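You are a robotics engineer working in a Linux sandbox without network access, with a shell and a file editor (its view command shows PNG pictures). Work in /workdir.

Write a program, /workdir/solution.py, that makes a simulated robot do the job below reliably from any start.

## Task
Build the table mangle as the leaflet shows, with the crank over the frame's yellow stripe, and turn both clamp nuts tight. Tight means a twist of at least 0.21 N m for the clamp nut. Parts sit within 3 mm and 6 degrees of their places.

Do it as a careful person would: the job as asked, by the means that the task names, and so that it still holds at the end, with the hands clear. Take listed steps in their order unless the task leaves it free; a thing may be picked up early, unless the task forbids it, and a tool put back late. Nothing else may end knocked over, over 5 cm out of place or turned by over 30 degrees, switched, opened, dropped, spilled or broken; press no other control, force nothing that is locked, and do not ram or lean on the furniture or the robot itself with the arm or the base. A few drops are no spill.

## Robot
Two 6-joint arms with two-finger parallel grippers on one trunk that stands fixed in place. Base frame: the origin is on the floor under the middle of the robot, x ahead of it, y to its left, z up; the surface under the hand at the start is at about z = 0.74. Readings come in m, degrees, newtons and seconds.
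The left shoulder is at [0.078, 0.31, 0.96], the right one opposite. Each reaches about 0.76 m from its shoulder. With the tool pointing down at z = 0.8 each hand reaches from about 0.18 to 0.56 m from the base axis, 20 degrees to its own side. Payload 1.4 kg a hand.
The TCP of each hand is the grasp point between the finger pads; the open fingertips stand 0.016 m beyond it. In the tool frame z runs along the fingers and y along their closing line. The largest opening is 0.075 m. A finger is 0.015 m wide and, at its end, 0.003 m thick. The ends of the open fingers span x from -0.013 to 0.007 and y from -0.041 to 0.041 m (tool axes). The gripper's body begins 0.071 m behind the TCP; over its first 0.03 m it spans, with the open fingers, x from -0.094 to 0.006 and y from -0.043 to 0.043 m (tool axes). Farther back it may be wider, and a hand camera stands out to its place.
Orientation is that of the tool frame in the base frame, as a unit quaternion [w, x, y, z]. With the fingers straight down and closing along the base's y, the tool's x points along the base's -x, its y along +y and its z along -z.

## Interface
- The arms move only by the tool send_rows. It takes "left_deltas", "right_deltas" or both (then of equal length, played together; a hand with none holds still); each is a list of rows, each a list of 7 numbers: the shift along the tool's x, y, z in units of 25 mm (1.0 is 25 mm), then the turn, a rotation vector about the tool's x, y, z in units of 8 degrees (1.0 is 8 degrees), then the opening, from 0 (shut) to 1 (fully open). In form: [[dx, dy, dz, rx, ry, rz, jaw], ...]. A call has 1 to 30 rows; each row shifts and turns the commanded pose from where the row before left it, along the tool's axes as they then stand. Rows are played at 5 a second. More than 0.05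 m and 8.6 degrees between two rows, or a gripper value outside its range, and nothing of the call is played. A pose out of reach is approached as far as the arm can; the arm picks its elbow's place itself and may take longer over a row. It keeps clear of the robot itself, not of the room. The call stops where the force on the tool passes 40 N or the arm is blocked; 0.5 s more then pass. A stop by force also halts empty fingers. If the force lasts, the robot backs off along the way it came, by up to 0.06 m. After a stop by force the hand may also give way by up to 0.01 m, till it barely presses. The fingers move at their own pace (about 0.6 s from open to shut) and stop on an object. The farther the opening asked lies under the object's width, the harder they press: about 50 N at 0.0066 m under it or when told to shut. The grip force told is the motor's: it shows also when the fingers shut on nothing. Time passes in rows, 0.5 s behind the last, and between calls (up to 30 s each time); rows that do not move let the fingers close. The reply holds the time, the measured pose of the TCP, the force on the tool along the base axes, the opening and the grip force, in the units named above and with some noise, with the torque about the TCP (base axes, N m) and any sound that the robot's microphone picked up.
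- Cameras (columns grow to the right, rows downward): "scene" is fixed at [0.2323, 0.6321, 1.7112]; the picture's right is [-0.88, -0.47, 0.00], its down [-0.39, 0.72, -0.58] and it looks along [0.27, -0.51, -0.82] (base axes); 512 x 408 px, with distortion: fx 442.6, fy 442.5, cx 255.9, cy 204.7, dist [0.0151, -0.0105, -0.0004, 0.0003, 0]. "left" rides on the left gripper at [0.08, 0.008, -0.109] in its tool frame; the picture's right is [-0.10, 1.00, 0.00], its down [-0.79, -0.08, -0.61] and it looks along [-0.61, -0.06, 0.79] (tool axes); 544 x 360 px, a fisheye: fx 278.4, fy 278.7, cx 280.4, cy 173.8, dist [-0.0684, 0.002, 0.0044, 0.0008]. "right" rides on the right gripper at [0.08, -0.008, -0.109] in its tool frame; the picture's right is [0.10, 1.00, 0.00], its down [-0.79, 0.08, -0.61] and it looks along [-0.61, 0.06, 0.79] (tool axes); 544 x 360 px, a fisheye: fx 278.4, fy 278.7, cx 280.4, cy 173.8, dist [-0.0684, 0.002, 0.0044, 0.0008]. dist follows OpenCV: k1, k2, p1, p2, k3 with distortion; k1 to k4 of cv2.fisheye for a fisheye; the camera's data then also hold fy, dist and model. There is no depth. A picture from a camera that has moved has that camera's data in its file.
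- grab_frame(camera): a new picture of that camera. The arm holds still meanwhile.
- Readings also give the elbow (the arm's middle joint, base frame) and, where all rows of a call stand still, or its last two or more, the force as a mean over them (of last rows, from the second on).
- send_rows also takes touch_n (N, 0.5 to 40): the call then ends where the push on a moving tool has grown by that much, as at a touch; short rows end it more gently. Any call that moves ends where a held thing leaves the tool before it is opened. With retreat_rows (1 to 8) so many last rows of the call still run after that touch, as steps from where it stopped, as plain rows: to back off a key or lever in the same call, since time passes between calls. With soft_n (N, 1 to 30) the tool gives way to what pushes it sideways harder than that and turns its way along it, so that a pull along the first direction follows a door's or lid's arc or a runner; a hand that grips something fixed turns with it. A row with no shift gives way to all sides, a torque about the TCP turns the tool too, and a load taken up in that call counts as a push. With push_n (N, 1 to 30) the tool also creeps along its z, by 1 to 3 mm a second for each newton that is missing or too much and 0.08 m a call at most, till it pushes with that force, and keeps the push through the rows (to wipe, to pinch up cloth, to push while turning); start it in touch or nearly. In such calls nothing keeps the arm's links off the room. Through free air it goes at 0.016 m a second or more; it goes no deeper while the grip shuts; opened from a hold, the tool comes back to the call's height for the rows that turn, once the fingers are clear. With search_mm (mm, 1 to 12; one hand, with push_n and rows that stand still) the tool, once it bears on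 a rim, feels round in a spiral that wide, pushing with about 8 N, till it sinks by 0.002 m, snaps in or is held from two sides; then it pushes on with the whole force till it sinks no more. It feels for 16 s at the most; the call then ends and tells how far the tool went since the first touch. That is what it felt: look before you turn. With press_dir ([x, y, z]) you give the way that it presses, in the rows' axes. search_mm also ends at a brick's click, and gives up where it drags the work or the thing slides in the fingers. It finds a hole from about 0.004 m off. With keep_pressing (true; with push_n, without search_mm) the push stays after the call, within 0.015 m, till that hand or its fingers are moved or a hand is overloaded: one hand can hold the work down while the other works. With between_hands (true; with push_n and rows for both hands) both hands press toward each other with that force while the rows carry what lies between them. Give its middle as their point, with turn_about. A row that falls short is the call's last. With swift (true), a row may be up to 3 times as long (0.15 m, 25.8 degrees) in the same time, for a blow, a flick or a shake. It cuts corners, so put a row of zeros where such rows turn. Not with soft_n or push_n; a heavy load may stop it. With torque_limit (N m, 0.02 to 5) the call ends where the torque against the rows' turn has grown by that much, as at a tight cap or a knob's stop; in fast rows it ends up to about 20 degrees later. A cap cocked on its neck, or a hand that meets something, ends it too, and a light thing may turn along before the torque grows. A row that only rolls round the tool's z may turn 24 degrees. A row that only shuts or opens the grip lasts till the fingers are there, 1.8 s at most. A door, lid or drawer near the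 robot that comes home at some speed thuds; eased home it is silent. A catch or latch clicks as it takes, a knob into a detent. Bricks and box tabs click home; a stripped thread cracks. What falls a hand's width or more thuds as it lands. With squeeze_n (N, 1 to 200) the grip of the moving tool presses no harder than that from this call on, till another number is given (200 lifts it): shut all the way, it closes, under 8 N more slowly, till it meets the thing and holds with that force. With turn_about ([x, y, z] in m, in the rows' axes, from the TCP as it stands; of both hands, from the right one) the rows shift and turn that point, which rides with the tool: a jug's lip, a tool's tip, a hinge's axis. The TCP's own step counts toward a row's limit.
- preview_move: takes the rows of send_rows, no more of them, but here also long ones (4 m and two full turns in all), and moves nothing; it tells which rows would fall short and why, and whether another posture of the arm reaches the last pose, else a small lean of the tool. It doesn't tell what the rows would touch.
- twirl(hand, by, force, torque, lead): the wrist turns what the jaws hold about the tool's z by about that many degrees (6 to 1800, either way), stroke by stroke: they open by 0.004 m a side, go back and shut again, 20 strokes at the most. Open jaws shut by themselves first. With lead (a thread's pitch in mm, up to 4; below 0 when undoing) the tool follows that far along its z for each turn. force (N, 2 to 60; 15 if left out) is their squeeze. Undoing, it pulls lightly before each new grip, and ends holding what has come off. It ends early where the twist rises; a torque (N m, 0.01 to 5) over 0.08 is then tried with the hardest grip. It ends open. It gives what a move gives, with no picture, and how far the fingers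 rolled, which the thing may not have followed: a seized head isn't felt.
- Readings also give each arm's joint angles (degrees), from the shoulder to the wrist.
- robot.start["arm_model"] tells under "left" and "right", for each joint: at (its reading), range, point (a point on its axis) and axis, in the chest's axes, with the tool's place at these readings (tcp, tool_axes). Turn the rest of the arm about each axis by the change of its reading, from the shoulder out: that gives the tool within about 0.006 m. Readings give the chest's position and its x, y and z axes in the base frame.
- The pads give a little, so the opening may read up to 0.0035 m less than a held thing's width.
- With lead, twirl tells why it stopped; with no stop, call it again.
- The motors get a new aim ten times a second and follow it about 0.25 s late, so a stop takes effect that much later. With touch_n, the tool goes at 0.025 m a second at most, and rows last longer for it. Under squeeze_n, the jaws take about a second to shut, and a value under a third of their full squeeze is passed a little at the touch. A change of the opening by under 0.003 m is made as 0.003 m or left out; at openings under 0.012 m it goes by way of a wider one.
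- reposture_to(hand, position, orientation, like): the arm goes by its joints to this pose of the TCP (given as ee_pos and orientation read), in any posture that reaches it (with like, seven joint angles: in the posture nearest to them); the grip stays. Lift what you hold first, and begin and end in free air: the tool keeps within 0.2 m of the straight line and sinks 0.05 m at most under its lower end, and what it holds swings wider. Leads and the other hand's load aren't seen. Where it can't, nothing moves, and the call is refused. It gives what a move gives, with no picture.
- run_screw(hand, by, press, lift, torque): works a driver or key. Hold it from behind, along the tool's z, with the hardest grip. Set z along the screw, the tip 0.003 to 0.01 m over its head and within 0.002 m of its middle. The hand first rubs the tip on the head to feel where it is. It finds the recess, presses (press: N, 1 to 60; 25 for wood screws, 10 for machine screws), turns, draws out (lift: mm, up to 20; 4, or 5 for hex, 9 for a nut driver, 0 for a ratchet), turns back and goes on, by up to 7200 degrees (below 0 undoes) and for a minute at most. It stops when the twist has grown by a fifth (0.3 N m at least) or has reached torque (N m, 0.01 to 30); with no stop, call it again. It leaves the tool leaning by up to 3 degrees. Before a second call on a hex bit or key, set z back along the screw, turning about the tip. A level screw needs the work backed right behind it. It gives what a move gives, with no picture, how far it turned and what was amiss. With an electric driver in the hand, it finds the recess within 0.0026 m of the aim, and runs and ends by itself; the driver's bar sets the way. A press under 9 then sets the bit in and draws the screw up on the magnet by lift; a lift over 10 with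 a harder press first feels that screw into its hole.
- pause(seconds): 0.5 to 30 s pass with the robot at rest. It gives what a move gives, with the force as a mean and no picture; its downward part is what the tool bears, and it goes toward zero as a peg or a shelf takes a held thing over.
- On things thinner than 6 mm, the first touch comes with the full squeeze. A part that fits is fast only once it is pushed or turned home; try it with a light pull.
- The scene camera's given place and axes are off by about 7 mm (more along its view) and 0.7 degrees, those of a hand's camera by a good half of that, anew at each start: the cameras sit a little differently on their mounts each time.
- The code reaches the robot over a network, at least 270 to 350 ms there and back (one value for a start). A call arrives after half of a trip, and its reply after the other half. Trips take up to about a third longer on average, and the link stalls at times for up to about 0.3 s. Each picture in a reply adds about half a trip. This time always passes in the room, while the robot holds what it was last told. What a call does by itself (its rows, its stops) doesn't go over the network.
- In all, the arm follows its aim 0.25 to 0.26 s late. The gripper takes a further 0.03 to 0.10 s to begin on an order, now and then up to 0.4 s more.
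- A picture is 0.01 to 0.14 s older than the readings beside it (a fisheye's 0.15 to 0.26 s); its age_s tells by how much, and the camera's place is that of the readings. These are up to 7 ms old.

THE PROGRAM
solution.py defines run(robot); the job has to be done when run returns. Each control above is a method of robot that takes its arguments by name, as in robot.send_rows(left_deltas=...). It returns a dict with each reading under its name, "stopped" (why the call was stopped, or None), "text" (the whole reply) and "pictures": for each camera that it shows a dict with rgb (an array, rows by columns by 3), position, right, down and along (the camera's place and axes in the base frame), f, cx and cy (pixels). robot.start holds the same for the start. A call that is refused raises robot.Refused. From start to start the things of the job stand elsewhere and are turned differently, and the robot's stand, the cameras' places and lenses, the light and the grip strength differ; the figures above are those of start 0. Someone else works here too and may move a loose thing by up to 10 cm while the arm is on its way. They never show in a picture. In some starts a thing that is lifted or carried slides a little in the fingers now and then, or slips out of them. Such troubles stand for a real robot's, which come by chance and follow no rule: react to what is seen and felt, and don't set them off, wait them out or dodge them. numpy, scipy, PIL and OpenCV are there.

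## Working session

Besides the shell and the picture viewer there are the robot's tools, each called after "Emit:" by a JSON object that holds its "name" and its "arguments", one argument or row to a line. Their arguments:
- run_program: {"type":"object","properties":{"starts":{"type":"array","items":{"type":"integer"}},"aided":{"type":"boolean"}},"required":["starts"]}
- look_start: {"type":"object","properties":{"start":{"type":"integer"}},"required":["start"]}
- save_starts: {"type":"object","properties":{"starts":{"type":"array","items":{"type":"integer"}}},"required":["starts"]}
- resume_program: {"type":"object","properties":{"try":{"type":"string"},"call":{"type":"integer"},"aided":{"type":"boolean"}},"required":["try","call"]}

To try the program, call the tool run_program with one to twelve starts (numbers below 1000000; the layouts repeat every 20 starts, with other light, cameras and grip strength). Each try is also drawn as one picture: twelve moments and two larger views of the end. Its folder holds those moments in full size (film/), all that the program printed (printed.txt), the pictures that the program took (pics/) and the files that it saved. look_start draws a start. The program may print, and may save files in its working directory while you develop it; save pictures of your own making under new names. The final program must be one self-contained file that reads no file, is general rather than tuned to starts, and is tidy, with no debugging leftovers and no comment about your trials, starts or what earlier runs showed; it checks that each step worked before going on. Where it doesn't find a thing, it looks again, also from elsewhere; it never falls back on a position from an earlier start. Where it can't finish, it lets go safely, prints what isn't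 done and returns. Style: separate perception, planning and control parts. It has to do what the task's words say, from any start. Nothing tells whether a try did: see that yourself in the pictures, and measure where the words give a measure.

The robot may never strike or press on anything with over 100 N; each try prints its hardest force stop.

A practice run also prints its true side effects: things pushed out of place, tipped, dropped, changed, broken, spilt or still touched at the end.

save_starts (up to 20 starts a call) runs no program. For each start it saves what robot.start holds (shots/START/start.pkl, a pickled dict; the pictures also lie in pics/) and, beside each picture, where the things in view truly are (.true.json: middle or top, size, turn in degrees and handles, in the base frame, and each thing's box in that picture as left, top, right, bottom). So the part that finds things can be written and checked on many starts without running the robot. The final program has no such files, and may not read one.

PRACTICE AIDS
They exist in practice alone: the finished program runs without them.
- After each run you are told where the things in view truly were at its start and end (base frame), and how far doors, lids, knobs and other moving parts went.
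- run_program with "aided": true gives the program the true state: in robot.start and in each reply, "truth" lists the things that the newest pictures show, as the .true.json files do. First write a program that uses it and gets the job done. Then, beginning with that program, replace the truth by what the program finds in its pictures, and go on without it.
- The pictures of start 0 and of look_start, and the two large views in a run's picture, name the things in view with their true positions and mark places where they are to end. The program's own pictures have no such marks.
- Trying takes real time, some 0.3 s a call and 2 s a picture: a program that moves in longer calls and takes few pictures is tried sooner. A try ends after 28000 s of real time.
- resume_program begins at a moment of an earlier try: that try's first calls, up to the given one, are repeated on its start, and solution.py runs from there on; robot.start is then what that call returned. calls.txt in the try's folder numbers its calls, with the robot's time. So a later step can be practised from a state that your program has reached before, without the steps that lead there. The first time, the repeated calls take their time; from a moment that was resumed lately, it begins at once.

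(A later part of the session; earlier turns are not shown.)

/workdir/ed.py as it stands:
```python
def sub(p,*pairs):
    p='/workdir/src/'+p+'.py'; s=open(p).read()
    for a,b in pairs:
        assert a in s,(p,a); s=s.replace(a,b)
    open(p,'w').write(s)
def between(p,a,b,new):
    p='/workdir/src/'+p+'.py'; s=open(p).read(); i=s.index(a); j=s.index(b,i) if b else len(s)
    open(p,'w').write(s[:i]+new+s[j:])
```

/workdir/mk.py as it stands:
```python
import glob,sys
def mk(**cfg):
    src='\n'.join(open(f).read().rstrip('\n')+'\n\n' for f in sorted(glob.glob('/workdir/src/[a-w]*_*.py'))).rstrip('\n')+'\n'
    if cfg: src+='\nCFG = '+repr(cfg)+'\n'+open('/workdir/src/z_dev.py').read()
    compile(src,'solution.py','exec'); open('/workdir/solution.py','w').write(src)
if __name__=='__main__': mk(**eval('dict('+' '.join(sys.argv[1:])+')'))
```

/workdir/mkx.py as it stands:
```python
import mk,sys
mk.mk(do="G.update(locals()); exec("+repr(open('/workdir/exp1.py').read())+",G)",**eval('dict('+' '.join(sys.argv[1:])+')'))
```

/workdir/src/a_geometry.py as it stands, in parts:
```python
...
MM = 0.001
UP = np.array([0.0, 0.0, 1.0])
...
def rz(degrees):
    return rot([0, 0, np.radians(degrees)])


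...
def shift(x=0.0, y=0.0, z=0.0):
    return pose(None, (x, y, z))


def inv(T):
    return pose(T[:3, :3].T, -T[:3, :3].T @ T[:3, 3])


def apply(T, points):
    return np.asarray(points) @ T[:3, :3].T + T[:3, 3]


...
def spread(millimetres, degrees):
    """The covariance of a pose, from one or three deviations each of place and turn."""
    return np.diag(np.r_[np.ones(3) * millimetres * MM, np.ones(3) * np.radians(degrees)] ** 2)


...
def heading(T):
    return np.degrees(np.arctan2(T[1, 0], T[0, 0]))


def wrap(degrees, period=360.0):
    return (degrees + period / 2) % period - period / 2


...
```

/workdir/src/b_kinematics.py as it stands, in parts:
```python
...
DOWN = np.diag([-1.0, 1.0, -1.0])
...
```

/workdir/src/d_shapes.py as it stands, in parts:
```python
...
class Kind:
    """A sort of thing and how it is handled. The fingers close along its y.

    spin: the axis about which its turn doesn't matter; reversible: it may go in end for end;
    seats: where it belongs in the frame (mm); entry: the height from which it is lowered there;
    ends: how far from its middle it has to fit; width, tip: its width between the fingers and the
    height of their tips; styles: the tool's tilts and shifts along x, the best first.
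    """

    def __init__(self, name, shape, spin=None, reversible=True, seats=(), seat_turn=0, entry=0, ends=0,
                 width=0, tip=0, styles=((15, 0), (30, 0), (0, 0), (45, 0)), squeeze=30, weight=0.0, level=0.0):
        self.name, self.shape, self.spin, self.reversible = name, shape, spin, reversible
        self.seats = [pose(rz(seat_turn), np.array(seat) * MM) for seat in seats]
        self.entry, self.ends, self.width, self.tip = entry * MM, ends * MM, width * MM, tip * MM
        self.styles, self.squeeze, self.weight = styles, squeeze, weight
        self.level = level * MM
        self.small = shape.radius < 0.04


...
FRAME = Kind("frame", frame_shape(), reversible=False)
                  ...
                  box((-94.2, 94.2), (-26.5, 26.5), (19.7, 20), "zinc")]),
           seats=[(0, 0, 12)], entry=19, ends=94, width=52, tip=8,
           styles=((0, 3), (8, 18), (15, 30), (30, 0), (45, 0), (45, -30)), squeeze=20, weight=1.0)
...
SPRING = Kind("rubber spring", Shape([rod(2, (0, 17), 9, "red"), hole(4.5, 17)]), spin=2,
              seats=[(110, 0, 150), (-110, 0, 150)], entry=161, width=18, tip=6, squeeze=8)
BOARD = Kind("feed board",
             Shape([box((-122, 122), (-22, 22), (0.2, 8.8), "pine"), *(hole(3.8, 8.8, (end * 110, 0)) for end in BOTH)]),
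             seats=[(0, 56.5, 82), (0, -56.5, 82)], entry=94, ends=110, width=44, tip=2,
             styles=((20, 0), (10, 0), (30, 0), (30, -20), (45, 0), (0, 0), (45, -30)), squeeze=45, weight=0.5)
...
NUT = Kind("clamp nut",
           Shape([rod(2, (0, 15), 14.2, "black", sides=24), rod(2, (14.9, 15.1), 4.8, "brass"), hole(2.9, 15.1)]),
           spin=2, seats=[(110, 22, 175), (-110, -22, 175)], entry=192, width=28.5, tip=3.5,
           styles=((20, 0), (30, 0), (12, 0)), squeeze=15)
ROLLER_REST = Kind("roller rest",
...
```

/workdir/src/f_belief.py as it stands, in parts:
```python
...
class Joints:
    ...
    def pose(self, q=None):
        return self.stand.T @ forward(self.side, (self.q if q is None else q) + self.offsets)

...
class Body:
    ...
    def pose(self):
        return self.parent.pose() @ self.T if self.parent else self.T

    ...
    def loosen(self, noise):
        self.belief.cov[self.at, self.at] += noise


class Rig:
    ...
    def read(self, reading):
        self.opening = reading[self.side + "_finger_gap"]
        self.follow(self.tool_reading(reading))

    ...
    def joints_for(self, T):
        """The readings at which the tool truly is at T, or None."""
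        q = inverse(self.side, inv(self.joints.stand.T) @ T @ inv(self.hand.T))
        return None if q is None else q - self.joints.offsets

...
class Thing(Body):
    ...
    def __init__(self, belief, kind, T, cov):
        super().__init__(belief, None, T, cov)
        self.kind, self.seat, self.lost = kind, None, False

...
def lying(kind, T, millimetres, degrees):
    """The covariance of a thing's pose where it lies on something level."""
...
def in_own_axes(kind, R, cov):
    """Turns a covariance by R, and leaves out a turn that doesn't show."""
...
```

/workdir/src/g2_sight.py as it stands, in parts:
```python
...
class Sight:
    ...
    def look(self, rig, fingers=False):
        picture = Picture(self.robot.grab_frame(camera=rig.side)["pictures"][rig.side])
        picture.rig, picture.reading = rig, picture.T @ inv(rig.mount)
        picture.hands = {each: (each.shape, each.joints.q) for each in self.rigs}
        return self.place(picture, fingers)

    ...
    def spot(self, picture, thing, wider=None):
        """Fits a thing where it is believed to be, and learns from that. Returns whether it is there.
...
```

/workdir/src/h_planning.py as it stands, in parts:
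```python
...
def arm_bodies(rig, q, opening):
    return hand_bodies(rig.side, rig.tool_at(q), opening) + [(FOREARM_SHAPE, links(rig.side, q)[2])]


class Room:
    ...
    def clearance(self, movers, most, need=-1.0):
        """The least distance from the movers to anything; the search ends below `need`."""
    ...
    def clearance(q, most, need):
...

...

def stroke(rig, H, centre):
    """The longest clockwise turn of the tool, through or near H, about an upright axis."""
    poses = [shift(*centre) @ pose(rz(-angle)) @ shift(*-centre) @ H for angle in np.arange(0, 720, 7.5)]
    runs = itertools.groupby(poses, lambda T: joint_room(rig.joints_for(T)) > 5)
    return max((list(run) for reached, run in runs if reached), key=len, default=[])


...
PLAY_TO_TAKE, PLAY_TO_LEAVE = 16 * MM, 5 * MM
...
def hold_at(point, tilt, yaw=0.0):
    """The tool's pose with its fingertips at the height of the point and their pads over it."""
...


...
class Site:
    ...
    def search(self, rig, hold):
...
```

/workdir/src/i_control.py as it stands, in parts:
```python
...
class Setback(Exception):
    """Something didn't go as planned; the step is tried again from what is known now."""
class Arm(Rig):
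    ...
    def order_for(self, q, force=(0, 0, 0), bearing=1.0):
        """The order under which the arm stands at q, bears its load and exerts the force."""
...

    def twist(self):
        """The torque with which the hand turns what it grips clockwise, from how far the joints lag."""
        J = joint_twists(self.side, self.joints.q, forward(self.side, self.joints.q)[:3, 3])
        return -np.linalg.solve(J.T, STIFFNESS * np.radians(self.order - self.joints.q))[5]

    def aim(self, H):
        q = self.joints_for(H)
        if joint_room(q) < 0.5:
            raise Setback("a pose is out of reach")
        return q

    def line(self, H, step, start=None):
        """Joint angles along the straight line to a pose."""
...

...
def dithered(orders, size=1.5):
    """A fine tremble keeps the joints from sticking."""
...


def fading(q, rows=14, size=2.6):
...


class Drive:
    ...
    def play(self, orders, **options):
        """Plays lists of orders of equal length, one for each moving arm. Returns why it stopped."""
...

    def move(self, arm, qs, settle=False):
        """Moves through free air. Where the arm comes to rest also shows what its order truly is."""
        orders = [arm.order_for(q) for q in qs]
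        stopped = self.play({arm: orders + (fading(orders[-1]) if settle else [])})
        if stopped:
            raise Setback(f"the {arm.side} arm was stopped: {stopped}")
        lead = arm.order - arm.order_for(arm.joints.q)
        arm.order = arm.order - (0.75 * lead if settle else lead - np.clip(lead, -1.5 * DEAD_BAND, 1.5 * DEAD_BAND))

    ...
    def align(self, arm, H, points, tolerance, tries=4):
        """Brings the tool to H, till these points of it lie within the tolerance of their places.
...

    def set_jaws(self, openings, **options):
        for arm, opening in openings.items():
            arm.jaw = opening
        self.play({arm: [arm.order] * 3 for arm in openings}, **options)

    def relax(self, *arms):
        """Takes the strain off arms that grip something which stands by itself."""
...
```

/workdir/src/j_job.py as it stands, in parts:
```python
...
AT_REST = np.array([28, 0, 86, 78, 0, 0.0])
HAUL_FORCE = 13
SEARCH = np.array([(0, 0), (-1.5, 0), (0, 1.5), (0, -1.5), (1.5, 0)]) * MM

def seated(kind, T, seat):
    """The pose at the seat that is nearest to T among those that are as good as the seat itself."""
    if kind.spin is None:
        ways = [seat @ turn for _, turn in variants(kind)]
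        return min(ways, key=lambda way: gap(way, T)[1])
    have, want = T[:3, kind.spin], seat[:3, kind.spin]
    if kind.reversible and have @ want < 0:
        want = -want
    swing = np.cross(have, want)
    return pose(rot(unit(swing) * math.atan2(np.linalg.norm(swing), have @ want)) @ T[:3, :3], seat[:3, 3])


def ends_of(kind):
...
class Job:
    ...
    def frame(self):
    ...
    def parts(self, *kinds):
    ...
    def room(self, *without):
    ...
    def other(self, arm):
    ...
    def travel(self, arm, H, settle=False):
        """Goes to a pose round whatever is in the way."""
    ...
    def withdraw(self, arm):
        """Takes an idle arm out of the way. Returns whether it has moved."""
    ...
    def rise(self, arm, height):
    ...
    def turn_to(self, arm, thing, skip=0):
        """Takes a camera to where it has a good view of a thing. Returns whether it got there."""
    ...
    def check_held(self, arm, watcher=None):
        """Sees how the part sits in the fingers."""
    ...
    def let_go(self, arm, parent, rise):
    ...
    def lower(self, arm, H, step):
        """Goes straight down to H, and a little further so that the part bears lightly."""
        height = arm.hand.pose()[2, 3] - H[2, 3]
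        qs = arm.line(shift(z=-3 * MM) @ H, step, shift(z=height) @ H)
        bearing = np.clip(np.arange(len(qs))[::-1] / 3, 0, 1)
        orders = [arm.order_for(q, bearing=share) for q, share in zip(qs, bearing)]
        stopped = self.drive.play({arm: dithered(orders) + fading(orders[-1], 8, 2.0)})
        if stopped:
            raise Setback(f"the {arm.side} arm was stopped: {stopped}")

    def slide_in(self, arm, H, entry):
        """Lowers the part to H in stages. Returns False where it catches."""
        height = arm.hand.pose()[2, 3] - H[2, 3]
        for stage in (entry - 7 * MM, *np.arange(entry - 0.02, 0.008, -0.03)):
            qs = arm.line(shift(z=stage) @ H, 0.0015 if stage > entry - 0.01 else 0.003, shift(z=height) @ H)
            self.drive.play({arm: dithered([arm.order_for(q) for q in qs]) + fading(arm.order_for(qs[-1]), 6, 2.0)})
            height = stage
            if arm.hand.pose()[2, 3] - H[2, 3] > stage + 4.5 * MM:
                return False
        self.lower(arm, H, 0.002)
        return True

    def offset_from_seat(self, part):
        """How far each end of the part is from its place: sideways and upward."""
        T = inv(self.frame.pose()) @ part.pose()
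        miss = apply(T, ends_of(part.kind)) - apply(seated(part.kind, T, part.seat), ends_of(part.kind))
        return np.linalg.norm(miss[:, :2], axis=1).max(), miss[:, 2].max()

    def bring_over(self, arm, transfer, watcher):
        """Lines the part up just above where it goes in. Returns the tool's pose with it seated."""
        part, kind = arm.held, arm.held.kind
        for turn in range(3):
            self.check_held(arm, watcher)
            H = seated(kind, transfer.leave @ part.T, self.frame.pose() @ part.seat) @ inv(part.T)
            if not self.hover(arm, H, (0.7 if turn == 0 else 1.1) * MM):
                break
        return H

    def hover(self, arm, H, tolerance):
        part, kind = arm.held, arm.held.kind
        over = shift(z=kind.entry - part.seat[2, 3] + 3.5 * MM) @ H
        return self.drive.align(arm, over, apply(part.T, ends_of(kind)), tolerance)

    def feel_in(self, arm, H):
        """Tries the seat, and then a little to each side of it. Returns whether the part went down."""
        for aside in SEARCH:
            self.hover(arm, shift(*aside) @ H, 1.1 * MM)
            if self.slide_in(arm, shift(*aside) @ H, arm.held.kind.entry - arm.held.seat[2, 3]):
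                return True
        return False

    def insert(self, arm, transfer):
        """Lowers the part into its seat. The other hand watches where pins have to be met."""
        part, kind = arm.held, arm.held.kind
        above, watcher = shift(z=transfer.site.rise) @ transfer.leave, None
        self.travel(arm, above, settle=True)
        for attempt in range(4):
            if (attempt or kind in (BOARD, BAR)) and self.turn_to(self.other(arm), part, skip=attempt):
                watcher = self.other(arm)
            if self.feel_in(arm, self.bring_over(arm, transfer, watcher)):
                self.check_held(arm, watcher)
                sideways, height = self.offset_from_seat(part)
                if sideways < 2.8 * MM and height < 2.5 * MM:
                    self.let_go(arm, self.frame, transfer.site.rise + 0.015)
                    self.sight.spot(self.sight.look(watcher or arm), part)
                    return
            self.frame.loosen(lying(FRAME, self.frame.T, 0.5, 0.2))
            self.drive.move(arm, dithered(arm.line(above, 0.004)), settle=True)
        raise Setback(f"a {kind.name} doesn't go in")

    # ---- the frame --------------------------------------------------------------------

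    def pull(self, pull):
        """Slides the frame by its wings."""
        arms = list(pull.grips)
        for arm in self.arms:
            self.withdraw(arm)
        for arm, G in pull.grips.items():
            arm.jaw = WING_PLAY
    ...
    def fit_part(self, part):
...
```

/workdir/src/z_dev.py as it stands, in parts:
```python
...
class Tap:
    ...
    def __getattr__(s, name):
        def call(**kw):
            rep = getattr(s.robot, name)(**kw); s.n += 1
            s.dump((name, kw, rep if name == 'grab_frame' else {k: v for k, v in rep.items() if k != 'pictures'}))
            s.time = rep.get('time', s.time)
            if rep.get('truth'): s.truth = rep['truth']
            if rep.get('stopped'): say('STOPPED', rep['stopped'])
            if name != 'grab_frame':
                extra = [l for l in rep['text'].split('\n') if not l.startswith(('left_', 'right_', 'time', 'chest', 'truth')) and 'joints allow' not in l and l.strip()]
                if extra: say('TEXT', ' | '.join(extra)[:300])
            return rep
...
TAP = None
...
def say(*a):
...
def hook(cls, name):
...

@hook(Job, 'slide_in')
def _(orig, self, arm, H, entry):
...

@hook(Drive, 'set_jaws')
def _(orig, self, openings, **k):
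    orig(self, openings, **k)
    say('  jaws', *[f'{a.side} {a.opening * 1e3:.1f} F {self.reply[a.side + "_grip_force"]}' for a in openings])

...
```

```bash
cd /workdir; grep -v -E "TEXT|jaws|spot" runs/030_start5/dev.txt | cut -d' ' -f3- | sed 's/tilt//; s/  */ /g' | cut -c1-130; grep TEXT runs/030_start5/dev.txt | cut -c1-200
```

```text
take right clamp nut
NOTE arc 25 right [ 448.1 -112.4 914.9]
 align 3 calls, miss [0.9 0.1 0.1] [0.9 0.1 0.1]
 align 2 calls, miss [ 0.6 -0.4 1.4] [ 0.6 -0.4 1.4]
 align 3 calls, miss [ 0.1 -0.4 0.2] [ 0.1 -0.4 0.2]
NOTE c [ 448.1 -112.4 914.9]
===== nut over
NUT over [ 0.1 -0.4 20.7] 0.1 F [0.1, 0.1, -0.2] M [0.0, 0.0, 0.0] gap 29.1
NUT rubbed [-1.8 -1. 7.3] 1.6 F [1.2, -0.1, -0.2] M [0.01, 0.0, -0.02] gap 29.1
NUT pressed [-1.7 -0.8 6.3] 0.7 F [1.5, 1.1, 4.6] M [-0.04, 0.01, 0.01] gap 29.1
 truth (array([ 448., -114., 929.]), 41.0, 0)
NUT turned [-1.5 -0.9 5. ] 0.7 F [-1.6, -2.2, 0.8] M [0.05, -0.06, 0.02] gap 28.8
 truth (array([ 448., -114., 929.]), -117.0, 0)
NUT returned [0.3 1. 6.5] 0.6 F [0.1, 0.1, 0.7] M [0.01, 0.0, 0.03] gap 40.0
NUT turned [ 0.1 -2.6 4.9] 0.4 F [-0.7, -1.7, 1.1] M [-0.02, 0.04, 0.01] gap 28.2
NUT returned [-0.1 0. 6.9] 0.5 F [0.0, 0.2, 0.1] M [0.0, 0.02, 0.04] gap 40.3
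NUT turned [-0.6 -1.5 5.2] 0.3 F [-0.5, 0.0, 2.0] M [0.03, -0.02, 0.04] gap 29.1
 truth (array([ 448., -114., 928.]), -68.0, 0)
NUT returned [ 1.5 -0.2 6. ] 0.4 F [0.8, 0.9, 0.7] M [0.0, 0.0, -0.03] gap 40.3
NUT turned [-0.5 -1.6 4.3] 0.4 F [-2.1, -1.0, -0.1] M [0.06, -0.1, 0.07] gap 28.8
NUT returned [0.2 0.3 5.7] 0.4 F [-1.5, 0.1, -0.9] M [-0.01, 0.0, 0.0] gap 39.7
NUT turned [-0.7 -1.3 4.5] 0.6 F [-1.3, -2.3, 0.2] M [-0.04, 0.02, 0.01] gap 28.2
 truth (array([ 448., -114., 927.]), -19.0, 0)
NUT returned [ 0.3 -0.1 6.5] 0.5 F [0.3, 0.9, 0.9] M [0.0, -0.02, -0.03] gap 40.3
NUT turned [-0.5 -1.5 4.8] 0.9 F [-1.5, -1.2, 0.0] M [0.04, -0.07, 0.02] gap 29.1
NUT returned [ 0.1 -0.4 5. ] 0.5 F [-0.5, 0.3, 0.6] M [-0.02, -0.02, 0.01] gap 40.3
NUT turned [-0.5 -1.6 3.7] 0.7 F [-0.7, -0.8, 0.7] M [-0.02, 0.1, 0.02] gap 28.8
 truth (array([ 448., -114., 926.]), 27.0, 0)
NUT returned [ 1. -1.1 5.3] 0.3 F [0.2, -0.6, 0.0] M [0.0, -0.01, -0.03] gap 40.0
NUT turned [-1.5 -0.3 3.9] 0.9 F [-1.1, -1.8, 1.1] M [0.06, 0.02, 0.0] gap 28.2
NUT returned [ 0.5 -0.7 5. ] 0.4 F [0.3, -0.1, 0.6] M [-0.01, -0.01, -0.03] gap 40.0
NUT turned [-0.7 -1.1 3.7] 0.5 F [-2.0, -1.1, -0.5] M [0.1, -0.09, 0.06] gap 29.1
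 truth (array([ 448., -114., 926.]), 77.0, 0)
NUT returned [ 0.1 -1.3 4.9] 0.8 F [-0.7, -1.0, -0.5] M [-0.01, 0.01, -0.03] gap 40.3
NUT turned [-0.9 -0.9 3.7] 0.8 F [-1.5, -0.7, -0.6] M [-0.01, 0.05, 0.02] gap 28.8
NUT returned [-0.1 -0.9 4.7] 0.6 F [-0.2, -0.1, 0.0] M [0.04, -0.01, -0.01] gap 39.7
NUT turned [-0.9 -0.6 3.7] 0.8 F [0.0, -0.6, 0.0] M [0.07, 0.01, 0.03] gap 28.2
 truth (array([ 448., -114., 925.]), 126.0, 0)
NUT returned [ 1.4 -2.3 4.9] 0.6 F [-0.3, 0.9, -0.6] M [0.0, -0.04, -0.02] gap 40.0
NUT turned [-1.5 -0.4 3.6] 1.1 F [-1.2, 0.1, 0.4] M [0.05, 0.03, 0.03] gap 29.1
NUT returned [ 1.8 -1.2 4. ] 0.9 F [0.8, 0.0, 0.4] M [-0.02, 0.02, 0.0] gap 40.0
NUT turned [-0.8 -0.8 2.7] 0.9 F [-0.9, -0.3, 0.8] M [-0.04, 0.12, 0.04] gap 28.8
 truth (array([ 448., -114., 924.]), 172.0, 0)
NUT returned [ 1.4 -1. 3.5] 0.6 F [-0.3, 0.0, -0.3] M [0.01, -0.02, -0.03] gap 39.7
NUT turned [-1.7 -0.4 2. ] 0.7 F [-0.7, -0.9, 0.1] M [-0.03, 0.04, 0.13] gap 29.1
NUT returned [ 0.9 -1.6 2.9] 0.7 F [0.6, 0.8, -0.5] M [0.02, 0.0, 0.03] gap 40.3
NUT turned [-6. 4.7 0.7] 1.7 F [-1.9, 0.4, -0.3] M [0.02, 0.0, 0.02] gap 28.5
 truth (array([ 448., -114., 923.]), 37.0, 0)
NUT returned [ 1.3 -1.8 3.5] 0.9 F [0.2, 0.2, 0.7] M [0.0, 0.0, -0.01] gap 40.3
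NUT turned [-5.9 4.6 0.5] 1.8 F [-2.1, 0.5, -1.0] M [-0.02, -0.01, 0.04] gap 28.5
NUT returned [ 0. -2.6 2.4] 0.5 F [0.9, -1.1, 0.2] M [0.0, 0.0, 0.02] gap 39.4
NUT turned [-1. -1.2 -0.1] 0.6 F [-1.3, -1.6, 0.2] M [-0.06, 0.04, 0.2] gap 29.1
 truth (array([ 448., -114., 923.]), 37.0, 0)
===== strokes
 truth (array([ 448., -114., 923.]), 37.0, 0)
end, cpu 4
```

```bash
cd /workdir; python - <<'E'
from ed import *
sub('d_shapes',
 ("entry: the height from which it is lowered there;","entry: the height at which it would catch;"),
 ("entry=19,","entry=17.5,"),("entry=161,","entry=159,"),("entry=94,","entry=93.5,"),
 ("seats=[(110, 22, 175), (-110, -22, 175)], entry=192, width=28.5, tip=3.5,\n           styles=((20, 0), (30, 0), (12, 0)), squeeze=15)",
  "seats=[(110, 22, 181.5), (-110, -22, 181.5)], entry=192, width=28.5, tip=3.5)\nNUT_HOME, NUT_PITCH = 175 * MM, 1 * MM"))
between('h_planning','def stroke(','\n\n# ====','''def stroke(rig, centre, tilt, room):
    """The longest clockwise turn of the tool round a nut, as a list of yaws."""
    def possible(yaw):
        qs = [rig.joints_for(hold_at(centre + rise * UP, tilt, yaw)) for rise in (0.01, 0, 0.03)]
        return (min(map(joint_room, qs)) > 7
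                and room.clearance(arm_bodies(rig, qs[0], NUT.width + PLAY_TO_TAKE), 0.01, 0.008) >= 0.008)

    runs = itertools.groupby(np.arange(225, -225, -7.5), possible)
    return max((list(run) for reached, run in runs if reached), key=len, default=[])
''')
between('i_control','    def twist(self):','    def aim(','')
sub('i_control',('''    def set_jaws(''','''    def twist(self, arm):
        """The torque with which the hand turns clockwise, seen from above."""
        return self.reply[arm.side + "_wrist_torque"][2]

    def set_jaws('''))
between('j_job','HAUL_FORCE','\n\ndef seated','''HAUL_FORCE, RUB_FORCE = 13, 3
TIGHT = 0.38
''')
between('j_job','    def slide_in(','    def offset_from_seat','''    def rub(self, arm, top):
        """Rests the part lightly on the rim of its seat and rubs it round, so that it drops in."""
        middle, push = (top @ arm.held.T)[:3, 3], -RUB_FORCE * UP
        spiral = []
        for radius, angle in zip(np.linspace(1.7, 6.5, 30) * MM, np.linspace(0, 6 * np.pi, 30)):
            sway = pose(rz(radius / 0.0065 * math.sin(1.6 * angle)), radius * rz(math.degrees(angle))[0] + middle)
            spiral.append(arm.order_for(arm.aim(sway @ shift(*-middle) @ top), push))
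        touch, press = arm.order_for(arm.aim(shift(z=-1.5 * MM) @ top)), arm.order_for(arm.aim(top), push)
        self.drive.bear(arm, [*np.linspace(arm.order, touch, 4)[1:], *np.linspace(touch, press, 4)[1:],
                              *dithered(spiral), *fading(press, 5, 2.0)])

    def slide_down(self, arm, H):
        """Lowers a part that has entered its seat to H, in stages. Returns False where it catches."""
        for stage in np.arange(arm.hand.pose()[2, 3] - H[2, 3] - 0.012, 0.008, -0.03):
            qs = arm.line(shift(z=stage) @ H, 0.003, shift(z=arm.hand.pose()[2, 3] - H[2, 3]) @ H)
            self.drive.bear(arm, dithered([arm.order_for(q) for q in qs]) + fading(arm.order_for(qs[-1]), 6, 2.0))
            if arm.hand.pose()[2, 3] - H[2, 3] > stage + 6 * MM:
                return False
        self.lower(arm, H, 0.002)
        return True

''')
sub('j_job',('''        stopped = self.drive.play({arm: dithered(orders) + fading(orders[-1], 8, 2.0)})
        if stopped:
            raise Setback(f"the {arm.side} arm was stopped: {stopped}")
''','''        self.drive.bear(arm, dithered(orders) + fading(orders[-1], 8, 2.0))
'''))
sub('i_control',('''        orders = [arm.order_for(q) for q in qs]
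        stopped = self.play({arm: orders + (fading(orders[-1]) if settle else [])})
        if stopped:
            raise Setback(f"the {arm.side} arm was stopped: {stopped}")
''','''        orders = [arm.order_for(q) for q in qs]
        self.bear(arm, orders + (fading(orders[-1]) if settle else []))
'''),('''    def move(self''','''    def bear(self, arm, orders):
        """Plays orders that nothing should stop."""
        stopped = self.play({arm: orders})
        if stopped:
            raise Setback(f"the {arm.side} arm was stopped: {stopped}")

    def move(self'''))
between('j_job','    def bring_over(','    # ---- the frame','''    def bring_over(self, arm, transfer, watcher):
        """Lines the part up just above where it goes in. Returns the tool's pose with it seated."""
        part, kind = arm.held, arm.held.kind
        for tolerance in (1.2 * MM, 2.5 * MM, 2.5 * MM):
            self.check_held(arm, watcher)
            H = seated(kind, transfer.leave @ part.T, self.frame.pose() @ part.seat) @ inv(part.T)
            over = shift(z=kind.entry - part.seat[2, 3] + 3.5 * MM) @ H
            if not self.drive.align(arm, over, apply(part.T, ends_of(kind)), tolerance, tries=2):
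                break
        return H

    def feel_in(self, arm, H):
        """Rubs the part on its seat and follows it down. Returns whether it went in."""
        part = arm.held
        ends, rim = apply(part.T, ends_of(part.kind)), shift(z=part.kind.entry - part.seat[2, 3]) @ H
        top = rim
        for _ in range(2):
            self.rub(arm, top)
            miss = apply(arm.hand.pose(), ends) - apply(rim, ends)
            if np.linalg.norm(miss[:, :2], axis=1).max() > 7 * MM:
                break
            if miss[:, 2].max() < -2 * MM and miss[:, 2].mean() < -3.5 * MM:
                return self.slide_down(arm, H)
            top = shift(*miss.mean(0) * [-0.7, -0.7, 0.7]) @ rim
        return False

    def insert(self, arm, transfer):
        """Lowers the part into its seat. If a long one catches, the other hand comes to watch."""
        part, kind = arm.held, arm.held.kind
        above, watcher = shift(z=transfer.site.rise) @ transfer.leave, None
        self.travel(arm, above, settle=True)
        for attempt in range(5):
            if attempt > 1 and not kind.small and self.turn_to(self.other(arm), part, skip=attempt - 2):
                watcher = self.other(arm)
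            if self.feel_in(arm, self.bring_over(arm, transfer, watcher)):
                self.check_held(arm, watcher)
                sideways, height = self.offset_from_seat(part)
                if sideways < 3.5 * MM and height < 3 * MM:
                    self.let_go(arm, self.frame, transfer.site.rise + 0.015)
                    self.sight.spot(self.sight.look(arm), part)
                    return
            self.frame.loosen(lying(FRAME, self.frame.T, 0.5, 0.2))
            self.drive.move(arm, dithered(arm.line(above, 0.004)), settle=True)
        raise Setback(f"a {kind.name} doesn't go in")

    # ---- the nuts ---------------------------------------------------------------------

    def round_nut(self, arm, nut, tilt, yaws, push=0.0):
        """Orders that take the tool through these yaws on a nut, which keeps to its stud."""
        centre = apply(self.frame.pose(), [*nut.seat[:2, 3], max(nut.T[2, 3], NUT_HOME) + 4.5 * MM])
        return [arm.order_for(arm.aim(hold_at(centre, tilt, yaw)), -push * UP) for yaw in yaws]

    def grip_nut(self, arm, nut, tilt, yaws, squeeze):
        """Swings the open fingers through the yaws and shuts them on the nut."""
        orders = self.round_nut(arm, nut, tilt, yaws)
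        self.drive.bear(arm, orders + fading(orders[-1], 4, 2.0))
        self.drive.set_jaws({arm: 0.0}, squeeze_n=squeeze)
        if abs(arm.opening - NUT.width) > 3 * MM:
            raise Setback("the fingers didn't close on a clamp nut")

    def leave_nut(self, arm):
        self.drive.relax(arm)
        self.drive.set_jaws({arm: NUT.width + PLAY_TO_TAKE})

    def wrench(self, arm, nut, tilt, yaw, idle):
        """Turns the gripped nut on by small steps. Returns whether it has become tight."""
        first = yaw
        while first - yaw < 50:
            missing = TIGHT - (self.drive.twist(arm) - idle)
            if missing < 0 and yaw < first:
                return True
            yaw -= np.clip(missing / 0.15, 0.7, 2.5)
            self.drive.bear(arm, self.round_nut(arm, nut, tilt, [yaw] * 3, push=1))
        return False

    def tighten(self, nut):
        """Runs a nut down its stud stroke by stroke, and pulls it tight."""
        centre = apply(self.frame.pose(), [*nut.seat[:2, 3], NUT_HOME + 4.5 * MM])
        arm, tilt, yaws = max(((arm, tilt, stroke(arm, centre, tilt, self.room(nut)))
                               for tilt in (20, 30, 12) for arm in self.arms), key=lambda way: len(way[2]))
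        if len(yaws) < 9:
            raise Setback("no room to turn a clamp nut")
        self.withdraw(self.other(arm))
        arm.jaw = NUT.width + PLAY_TO_TAKE
        self.travel(arm, hold_at(centre + 0.03 * UP, tilt, yaws[0]), settle=True)
        self.see_nut(arm, nut)
        self.drive.move(arm, arm.line(hold_at(centre + (nut.T[2, 3] - NUT_HOME) * UP, tilt, yaws[0]), 0.006))
        back, idle = yaws[:1], [0.0]
        for count in range(1, int(14 * 48 / len(yaws))):
            self.grip_nut(arm, nut, tilt, back, 28)
            stopped = self.drive.play({arm: self.round_nut(arm, nut, tilt, yaws[:1] + yaws, push=2.5)}, torque_limit=0.14)
            turned = wrap(yaws[0] - heading(arm.hand.pose() @ pose(DOWN)) - 150) + 150
            twist = self.drive.twist(arm)
            self.leave_nut(arm)
            nut.T = shift(z=-NUT_PITCH * turned / 360) @ nut.T
            back = [yaw for yaw in yaws[::-1] if yaw >= yaws[0] - max(turned, 0)]
            if stopped or twist - np.median(idle) > 0.14:
                self.grip_nut(arm, nut, tilt, back, 200)
                tight = self.wrench(arm, nut, tilt, yaws[0], max(np.median(idle), 0))
                self.leave_nut(arm)
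                back = yaws[6::-1]
                if tight:
                    break
            else:
                idle.append(twist)
                if count % 4 == 0:
                    self.see_nut(arm, nut)
        else:
            raise Setback("a clamp nut doesn't get tight")
        self.rise(arm, 0.03)
        self.see_nut(arm, nut)
        if nut.T[2, 3] > NUT_HOME + 3 * MM:
            raise Setback("a clamp nut has stuck on its way down")
        nut.tight = True

    def see_nut(self, arm, nut):
        nut.loosen(in_own_axes(NUT, np.eye(3), spread(np.array([0.3, 0.3, 1.0]), 0.3)))
        self.sight.spot(self.sight.look(arm), nut)

''')
sub('f_belief',("self.kind, self.seat, self.lost = kind, None, False","self.kind, self.seat, self.lost, self.tight = kind, None, False, False"))
s=open('/workdir/src/j_job.py').read()
s+='''        for nut in self.parts(NUT):
            if not nut.tight:
                self.tighten(nut)
'''
open('/workdir/src/j_job.py','w').write(s)
between('z_dev',"@hook(Job, 'slide_in')","@hook(Drive, 'set_jaws')","""@hook(Job, 'rub')
def _(orig, self, arm, top):
    orig(self, arm, top); p = apply(arm.held.T, ends_of(arm.held.kind))
    say('  rub', *(apply(arm.hand.pose(), p) - apply(top, p)) * 1e3)

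@hook(Job, 'slide_down')
def _(orig, self, arm, H):
    r = orig(self, arm, H); p = apply(arm.held.T, ends_of(arm.held.kind))
    say('  slide_down', r, *(apply(arm.hand.pose(), p) - apply(H, p)) * 1e3)
    return r

@hook(Drive, 'twist')
def _(orig, self, arm):
    r = orig(self, arm); say('  twist', r, 'lag', arm.order - arm.joints.q, 'yaw %.1f' % heading(arm.hand.pose() @ pose(DOWN)), 'gap %.1f' % (arm.opening * 1e3)); return r

@hook(Job, 'see_nut')
def _(orig, self, arm, nut):
    orig(self, arm, nut); say('  nut', nut.T[:3, 3] * 1e3, [(t['centre'][2], t['yaw']) for t in TAP.truth or [] if t['name'] == 'clamp nut'])

""")
sub('z_dev',("    orig(self, openings, **k)\n    say(","    orig(self, openings, **k)\n    if abs(next(iter(openings.values())) - NUT.width - PLAY_TO_TAKE) > 1e-6: say("),
("if rep.get('stopped'): say('STOPPED', rep['stopped'])","if rep.get('stopped'): say('STOPPED' if 'torque_limit' not in kw else 'stopped', rep['stopped'])"))
E
cat > exp1.py <<'E'
for t in job.sight.things: t.tight=False
for n in job.parts(NUT): n.seat=shift(z=.0065)@n.seat
for n in job.parts(NUT): job.fit_part(n)
for n in job.parts(NUT):
    job.tighten(n); TIGHT=0.9
E
python mkx.py "ck='/workdir/runs/026_start5/ck324.pkl'"
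```

```text
(no output)
```

Emit:
{"name": "resume_program", "arguments": {
  "try": "026_start5",
  "call": 324,
  "aided": true
}}

```text
start 5: the program ran to its end; ended at 2827 s after 929 calls; force stops 0; side effects: none; picture: runs/031_start5/film.png
truly, at the start (base frame, m): mangle frame middle [0.516, -0.036, 0.836], turned -87.0 degrees; crank roller middle [0.475, 0.178, 0.759], turned 3.0 degrees; pressure roller middle [0.437, 0.264, 0.766], turned 3.0 degrees; drip pan middle [0.491, 0.427, 0.75], turned 41.0 degrees; mangle top bar middle [0.485, -0.244, 0.767], turned 176.0 degrees; bearing block middle [0.309, 0.082, 0.753], turned 46.0 degrees; feed board middle [0.567, -0.445, 0.758], turned -2.0 degrees; rubber spring middle [0.288, 0.183, 0.748], turned 129.0 degrees; bearing block middle [0.369, -0.04, 0.753], turned -92.0 degrees; feed board middle [0.569, -0.37, 0.758], turned -2.0 degrees; rubber spring middle [0.382, -0.111, 0.748], turned 63.0 degrees; clamp nut middle [0.32, -0.192, 0.747], turned -20.0 degrees; clamp nut middle [0.314, -0.124, 0.747], turned -176.0 degrees; roller rest middle [0.439, 0.229, 0.754], turned -87.0 degrees; ribbed board middle [0.57, -0.36, 0.747], turned -92.0 degrees
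truly, at the end (base frame, m): mangle frame middle [0.428, -0.004, 0.836], turned -91.0 degrees; crank roller middle [0.475, 0.178, 0.759], turned 3.0 degrees; pressure roller middle [0.437, 0.264, 0.766], turned 3.0 degrees; drip pan middle [0.491, 0.427, 0.75], turned 41.0 degrees; mangle top bar middle [0.428, -0.003, 0.922], turned -91.0 degrees; bearing block middle [0.309, 0.082, 0.753], turned 46.0 degrees; feed board middle [0.567, -0.445, 0.758], turned -2.0 degrees; rubber spring middle [0.288, 0.183, 0.748], turned 129.0 degrees; bearing block middle [0.302, -0.023, 0.754], turned -45.0 degrees; feed board middle [0.372, -0.002, 0.826], turned 89.0 degrees; rubber spring middle [0.348, -0.498, 0.748], turned 3.0 degrees; clamp nut middle [0.448, -0.114, 0.923], turned -44.0 degrees; clamp nut middle [0.408, 0.107, 0.924], turned -54.0 degrees; roller rest middle [0.439, 0.229, 0.754], turned -87.0 degrees; ribbed board middle [0.57, -0.36, 0.747], turned -92.0 degrees; leaflet middle [0.792, -0.093, 0.873], turned -94.0 degrees
[1253 2827s] SETBACK a clamp nut doesn't get tight
<module>:5 
tighten:1814 raise Setback("a clamp nut doesn't get tight") Setback("a clamp nut doesn't get tight")
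[1253 2827s] end, cpu 12
```

```bash
cd /workdir; grep -v -E "jaws|spot" runs/031_start5/dev.txt | cut -d' ' -f3- | sed 's/  */ /g' | cut -c1-110 | head -130
```

```text
===== fit_part clamp nut
take right clamp nut
 align 1 calls, miss [1. 0. 0.8]
insert right
 rub [-1.3 -1.6 -3.5] [-1.3 -1.6 -3.5]
 slide_down True [ 0.2 -0.6 7. ] [ 0.2 -0.6 7. ]
 offset [1.1 7.2] ends [0.2 1.1 7.2] [0.2 1.1 7.2]
 align 1 calls, miss [ 0. -0.8 -0.5] [ 0. -0.8 -0.5]
 rub [-1.9 -0.5 -3.6] [-1.9 -0.5 -3.6]
 slide_down True [ 1.9 1.1 -1.6] [ 1.9 1.1 -1.6]
 offset [ 2.4 -1.3] ends [-1. 2.1 -1.3] [-1. 2.1 -1.3]
let_go right frame
===== fit_part clamp nut
take right clamp nut
insert right
 align 1 calls, miss [-0. -1. 0.1] [-0. -1. 0.1]
 rub [ 0.3 -0.6 -10. ] [ 0.3 -0.6 -10. ]
 slide_down True [0.6 0.1 0.5] [0.6 0.1 0.5]
 offset [1.1 0.4] ends [-0.3 1. 0.4] [-0.3 1. 0.4]
let_go right frame
===== tighten clamp nut
 nut [110.6 21.8 180.9] [(0.929, -31.0), (0.929, -170.0)]
 twist 0.08 lag [ 0.2 1.3 -0.9 1.4 -0.4 -0.6] yaw -52.1 gap 28.5
stopped stopped in row 23 (right hand): the torque grew by the amount asked; the commanded pose is now the mea
TEXT stopped in row 23 (right hand): the torque grew by the amount asked; the commanded pose is now the measur
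 twist -0.02 lag [0. 0. 0. 0. 0. 0.] yaw -50.8 gap 27.9
 twist -0.02 lag [-0.4 -0.2 0.2 -0.4 0.1 -0.3] yaw 105.6 gap 28.8
 twist 0.03 lag [-0.4 -0.1 0.7 -0.6 -0.1 -1.1] yaw 103.8 gap 28.8
 twist 0.08 lag [-0.3 -0.1 0.8 -0.6 -0.1 -0.9] yaw 101.1 gap 28.8
 twist 0.04 lag [-0.3 -0. 0.7 -0.4 -0.3 -0.9] yaw 98.8 gap 28.8
 twist 0.05 lag [-0.3 -0.1 0.9 -0.6 -0.2 -0.9] yaw 96.3 gap 28.8
 twist 0.04 lag [-0.3 -0. 0.7 -0.3 -0.3 -0.8] yaw 93.8 gap 28.8
 twist 0.02 lag [-0.3 -0.3 1.1 -0.7 -0.4 -1. ] yaw 91.4 gap 28.8
 twist 0.01 lag [-0.1 -0.1 0.8 -0.4 -0.6 -1. ] yaw 88.8 gap 28.8
 twist 0.01 lag [-0.1 -0.4 1.2 -0.8 -0.8 -1.4] yaw 86.7 gap 28.8
 twist 0.03 lag [-0.1 -0.1 0.7 -0.3 -0.7 -1.1] yaw 83.9 gap 28.8
 twist 0.03 lag [-0.2 -0.1 0.9 -0.5 -0.8 -1.3] yaw 81.7 gap 28.8
 twist 0.05 lag [-0.1 -0.2 1. -0.5 -0.9 -1.4] yaw 79.2 gap 28.8
 twist 0.04 lag [-0.1 -0.3 1. -0.5 -0.9 -1.3] yaw 76.7 gap 28.8
 twist 0.04 lag [-0.1 -0.2 0.9 -0.3 -0.9 -1.3] yaw 74.2 gap 28.8
 twist 0.02 lag [-0.1 -0.2 0.9 -0.3 -0.8 -1.2] yaw 71.6 gap 28.8
 twist 0.06 lag [ 0.1 -0.2 1. -0.4 -1.1 -1.3] yaw 69.0 gap 28.8
 twist 0.06 lag [-0.1 -0.1 0.7 -0. -1. -0.9] yaw 66.4 gap 28.8
 twist 0.03 lag [-0.1 0.1 0.5 0.3 -0.9 -0.8] yaw 63.9 gap 28.8
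 twist 0.04 lag [-0. -0.2 0.9 -0.1 -1. -1.1] yaw 61.6 gap 28.8
 twist 0.0 lag [-0.1 0.2 0.3 0.5 -0.8 -0.7] yaw 58.8 gap 28.8
 twist 0.1 lag [-0. -0.1 0.7 0.1 -1. -1.2] yaw 56.8 gap 28.8
stopped stopped in row 22 (right hand): the torque grew by the amount asked; the commanded pose is now the mea
TEXT stopped in row 22 (right hand): the torque grew by the amount asked; the commanded pose is now the measur
 twist -0.01 lag [0. 0. 0. 0. 0. 0.] yaw -36.5 gap 28.2
 twist 0.0 lag [-0.2 0.2 -0.3 0. -0.2 -0.6] yaw 105.8 gap 27.9
 twist 0.01 lag [-0.3 0.2 0.4 -0.4 -0.3 -1.2] yaw 103.8 gap 27.9
 twist 0.01 lag [-0.2 0.2 0.3 -0.2 -0.5 -1.1] yaw 101.2 gap 27.9
 twist 0.05 lag [-0.2 0.2 0.3 -0.3 -0.5 -1.4] yaw 99.0 gap 27.9
 twist 0.05 lag [-0.2 0.1 0.5 -0.4 -0.5 -1.5] yaw 96.6 gap 27.9
 twist 0.05 lag [-0.1 0.1 0.4 -0.3 -0.7 -1.4] yaw 94.1 gap 27.9
 twist 0.03 lag [-0.1 0. 0.6 -0.3 -0.7 -1.3] yaw 91.4 gap 27.9
 twist 0.04 lag [-0.1 -0.1 0.8 -0.4 -0.8 -1.1] yaw 88.8 gap 27.9
 twist 0.05 lag [-0.1 0. 0.5 -0.2 -0.9 -1.3] yaw 86.4 gap 27.9
 twist 0.06 lag [-0.1 -0.2 0.9 -0.5 -0.9 -1.5] yaw 84.1 gap 27.9
 twist 0.02 lag [-0.1 -0.1 0.7 -0.3 -0.9 -1.2] yaw 81.5 gap 27.6
 twist 0.05 lag [-0.1 -0.1 0.8 -0.3 -1. -1.1] yaw 78.9 gap 27.6
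 twist 0.06 lag [-0.1 -0.1 0.7 -0.1 -1.1 -1.1] yaw 76.4 gap 27.6
 twist 0.02 lag [-0.1 -0.2 0.9 -0.3 -1.1 -1.1] yaw 74.0 gap 27.6
 twist 0.05 lag [-0. -0.1 0.8 -0.2 -1.2 -1.2] yaw 71.6 gap 27.6
 twist 0.06 lag [-0. -0.3 1. -0.3 -1.3 -1.3] yaw 69.1 gap 27.6
 twist 0.02 lag [ 0. -0. 0.5 0.2 -1.3 -1.2] yaw 66.7 gap 27.6
 twist 0.05 lag [ 0. -0. 0.6 0.2 -1.3 -1. ] yaw 64.0 gap 27.6
 twist 0.07 lag [ 0. -0.1 0.7 0.1 -1.1 -1. ] yaw 61.6 gap 27.6
 twist 0.05 lag [ 0. 0.2 0.2 0.6 -1.1 -0.9] yaw 59.2 gap 27.6
 twist 0.03 lag [ 0.1 -0. 0.5 0.3 -1.2 -1.2] yaw 57.0 gap 27.6
 twist 0.06 lag [ 0.3 1.8 -1.4 2.1 0.1 -1.4] yaw -51.7 gap 28.8
 nut [110.6 21.8 179.1] [(0.927, -28.0), (0.929, -170.0)]
 twist 0.07 lag [ 0.3 1.3 -0.7 1.5 -0.1 -1. ] yaw -51.9 gap 28.5
stopped stopped in row 8 (right hand): the torque grew by the amount asked; the commanded pose is now the meas
TEXT stopped in row 8 (right hand): the torque grew by the amount asked; the commanded pose is now the measure
 twist -0.05 lag [0. 0. 0. 0. 0. 0.] yaw 74.1 gap 27.9
 twist 0.02 lag [-0.1 -0.3 0.8 -1. -0.1 -0.3] yaw 105.3 gap 27.6
 twist 0.0 lag [-0.1 -0.1 1.2 -1.1 -0.2 -1. ] yaw 103.5 gap 27.6
 twist 0.05 lag [-0.2 -0.3 1.4 -1.3 -0.2 -1.1] yaw 101.1 gap 27.6
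 twist 0.03 lag [-0.2 -0.2 1.4 -1.2 -0.3 -0.9] yaw 98.4 gap 27.6
 twist 0.06 lag [-0.1 -0.5 1.8 -1.6 -0.4 -1.3] yaw 96.1 gap 27.6
 twist 0.03 lag [-0.1 -0.5 1.8 -1.5 -0.4 -1.3] yaw 93.6 gap 27.6
 twist 0.02 lag [-0.1 -0.2 1.2 -1. -0.4 -0.9] yaw 90.8 gap 27.6
 twist 0.03 lag [-0.1 -0.5 1.8 -1.5 -0.5 -1.2] yaw 88.5 gap 27.6
 twist 0.0 lag [-0. -0.1 1.1 -0.7 -0.6 -0.8] yaw 85.7 gap 27.6
 twist 0.05 lag [ 0. -0.3 1.6 -1.3 -0.8 -1.3] yaw 83.6 gap 27.6
 twist 0.05 lag [ 0. -0.5 1.8 -1.5 -0.8 -1.4] yaw 81.1 gap 27.6
 twist 0.07 lag [ 0.1 -0.5 1.7 -1.4 -1. -1.4] yaw 78.7 gap 27.6
 twist 0.02 lag [ 0.1 -0.6 2. -1.6 -1. -1.2] yaw 75.9 gap 27.6
 twist 0.0 lag [ 0.1 -0.4 1.5 -1.1 -0.9 -0.9] yaw 73.2 gap 27.6
 twist 0.03 lag [ 0. -0.3 1.5 -1. -0.9 -0.9] yaw 70.8 gap 27.6
 twist 0.06 lag [ 0.1 -0.4 1.5 -1. -1. -0.9] yaw 68.2 gap 27.6
 twist 0.06 lag [ 0.1 -0.3 1.5 -1. -1. -1. ] yaw 65.9 gap 27.6
 twist 0.06 lag [ 0.1 -0.2 1.3 -0.7 -0.9 -0.9] yaw 63.3 gap 27.6
 twist 0.01 lag [ 0.1 -0.1 1.1 -0.6 -1.1 -0.9] yaw 60.7 gap 27.6
 twist 0.06 lag [ 0.1 -0.1 1.1 -0.5 -1. -0.9] yaw 58.3 gap 27.6
stopped stopped in row 7 (right hand): the torque grew by the amount asked; the commanded pose is now the meas
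TEXT stopped in row 7 (right hand): the torque grew by the amount asked; the commanded pose is now the measure
 twist -0.05 lag [0. 0. 0. 0. 0. 0.] yaw 81.7 gap 28.8
 twist 0.02 lag [-0.1 -0.3 0.4 -0.6 0.1 -0.2] yaw 105.1 gap 27.6
 twist 0.05 lag [-0.2 -0.6 1.4 -1.4 -0.1 -1.3] yaw 103.6 gap 27.6
 twist 0.04 lag [-0.2 -0.6 1.4 -1.3 -0.1 -0.9] yaw 100.7 gap 27.6
 twist 0.03 lag [-0. -0.5 1.2 -1.2 -0.3 -1.1] yaw 98.3 gap 27.6
 twist 0.04 lag [-0. -0.6 1.5 -1.4 -0.3 -1.1] yaw 95.8 gap 27.6
 twist 0.07 lag [-0. -0.7 1.5 -1.3 -0.4 -1. ] yaw 93.2 gap 27.6
 twist 0.0 lag [-0. -0.6 1.4 -1.2 -0.4 -0.7] yaw 90.4 gap 27.6
 twist 0.03 lag [-0.1 -0.4 1.2 -0.9 -0.5 -0.8] yaw 88.1 gap 27.9
 twist 0.04 lag [ 0. -0.7 1.6 -1.3 -0.6 -1.4] yaw 86.0 gap 27.6
 twist 0.02 lag [ 0. -0.8 1.8 -1.5 -0.7 -1.5] yaw 83.6 gap 27.6
 twist 0.04 lag [-0. -0.9 1.8 -1.5 -0.7 -1.2] yaw 80.9 gap 27.6
 twist 0.03 lag [ 0.1 -0.9 1.9 -1.6 -0.9 -1.7] yaw 78.7 gap 27.6
 twist 0.04 lag [-0. -0.6 1.4 -1. -0.6 -0.7] yaw 75.5 gap 27.6
 twist 0.01 lag [ 0.1 -0.8 1.7 -1.3 -0.8 -0.9] yaw 73.1 gap 27.6
 twist -0.02 lag [ 0.1 -0.6 1.4 -0.9 -0.8 -0.7] yaw 70.4 gap 27.6
 twist -0.01 lag [ 0.2 -0.6 1.4 -0.9 -1.1 -1. ] yaw 68.2 gap 27.6
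 twist 0.07 lag [ 0.2 -0.6 1.3 -0.9 -1.2 -1.2] yaw 65.8 gap 27.6
 twist 0.04 lag [ 0.3 -0.5 1.2 -0.6 -1.3 -1.1] yaw 63.2 gap 27.9
 twist 0.04 lag [ 0.2 -0.4 1.1 -0.5 -1.2 -1.1] yaw 60.8 gap 27.6
 twist 0.01 lag [ 0.2 -0.5 1.2 -0.6 -1. -1. ] yaw 58.2 gap 27.6
stopped stopped in row 23 (right hand): the torque grew by the amount asked; the commanded pose is now the mea
TEXT stopped in row 23 (right hand): the torque grew by the amount asked; the commanded pose is now the measur
 twist -0.09 lag [0. 0. 0. 0. 0. 0.] yaw -41.6 gap 28.8
 twist -0.05 lag [-0.3 0.4 -0.8 0.6 0.1 -0.3] yaw 105.7 gap 28.8
 twist 0.01 lag [-0.2 0.3 -0. -0. -0.2 -1.5] yaw 104.1 gap 28.8
 twist 0.02 lag [-0.4 0.3 0.1 -0.1 -0.1 -1. ] yaw 101.3 gap 28.8
 twist 0.03 lag [-0.2 0.2 0.3 -0.1 -0.3 -1.1] yaw 98.8 gap 28.8
 twist 0.01 lag [-0.2 -0. 0.5 -0.3 -0.4 -1.5] yaw 96.6 gap 28.8
 twist 0.05 lag [-0.2 0.4 -0.1 0.5 -0.4 -0.7] yaw 93.4 gap 28.8
 twist 0.06 lag [-0.1 0.2 0.1 0.2 -0.5 -1. ] yaw 91.1 gap 28.8
```

```bash
cd /workdir; python - <<'E'
import re
out=[];prev=''
for l in open('runs/031_start5/dev.txt'):
    m=re.search(r'twist (\S+) lag (\[.*\]) yaw (\S+)',l)
    if m:
        v=float(m[1]); out.append(f"{v:.2f}@{float(m[3]):.0f}" if abs(v)>.11 else '.')
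    elif 'stopped stopped' in l: out.append('S'+re.search(r'row (\d+)',l)[1])
    elif '  nut' in l or '=====' in l: out.append('\n'+l.strip()[:100]+'\n')
    elif 'TEXT' in l and 'torque grew' not in l: out.append('\n'+l[:200])
print(re.sub(r'(\. ){4,}',lambda m:f'.x{len(m[0])//2} ',' '.join(out)))
E
grep -i -E "sound|crack|click|heard" runs/031_start5/dev.txt | head -3 | cut -c1-300
```

```text
[324 1102s] ===== fit_part clamp nut
 
[351 1186s] ===== fit_part clamp nut
 
[370 1242s] ===== tighten clamp nut
 
[373 1251s]   nut [110.6  21.8 180.9] [(0.929, -31.0), (0.929, -170.0)]
 . S23 .x22 S22 .x23 
[445 1399s]   nut [110.6  21.8 179.1] [(0.927, -28.0), (0.929, -170.0)]
 . S8 .x21 S7 .x21 S23 .x21 S23 .x21 S23 .x23 S23 .x22 S22 .x7 0.15@92 . 0.16@88 . . 0.22@82 0.20@80 0.20@79 0.12@77 . 0.23@73 0.23@72 0.28@71 0.28@70 0.27@69 0.31@68 0.31@67 0.35@66 0.42@66 0.36@65 0.43@64 0.44@64 0.40@63 0.46@62 
[671 1832s]   nut [110.4  21.7 176. ] [(0.923, -45.0), (0.929, -170.0)]
 
[671 1832s] ===== tighten clamp nut
 
[675 1846s]   nut [-110.3  -21.4  181.1] [(0.923, -45.0), (0.929, -170.0)]
 . S5 .x22 S6 .x21 S5 .x21 S5 .x22 S5 .x21 S5 .x21 S5 .x21 S6 .x21 S5 .x21 S5 .x21 S7 .x21 S5 .x21 S5 .x21 S5 .x21 S5 .x21 S5 .x22 
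[1164 2671s]   nut [-110.8  -21.5  177.9] [(0.923, -44.0), (0.925, -65.0)]
 S5 .x21 S28 .x21 S5 .x20 .
```

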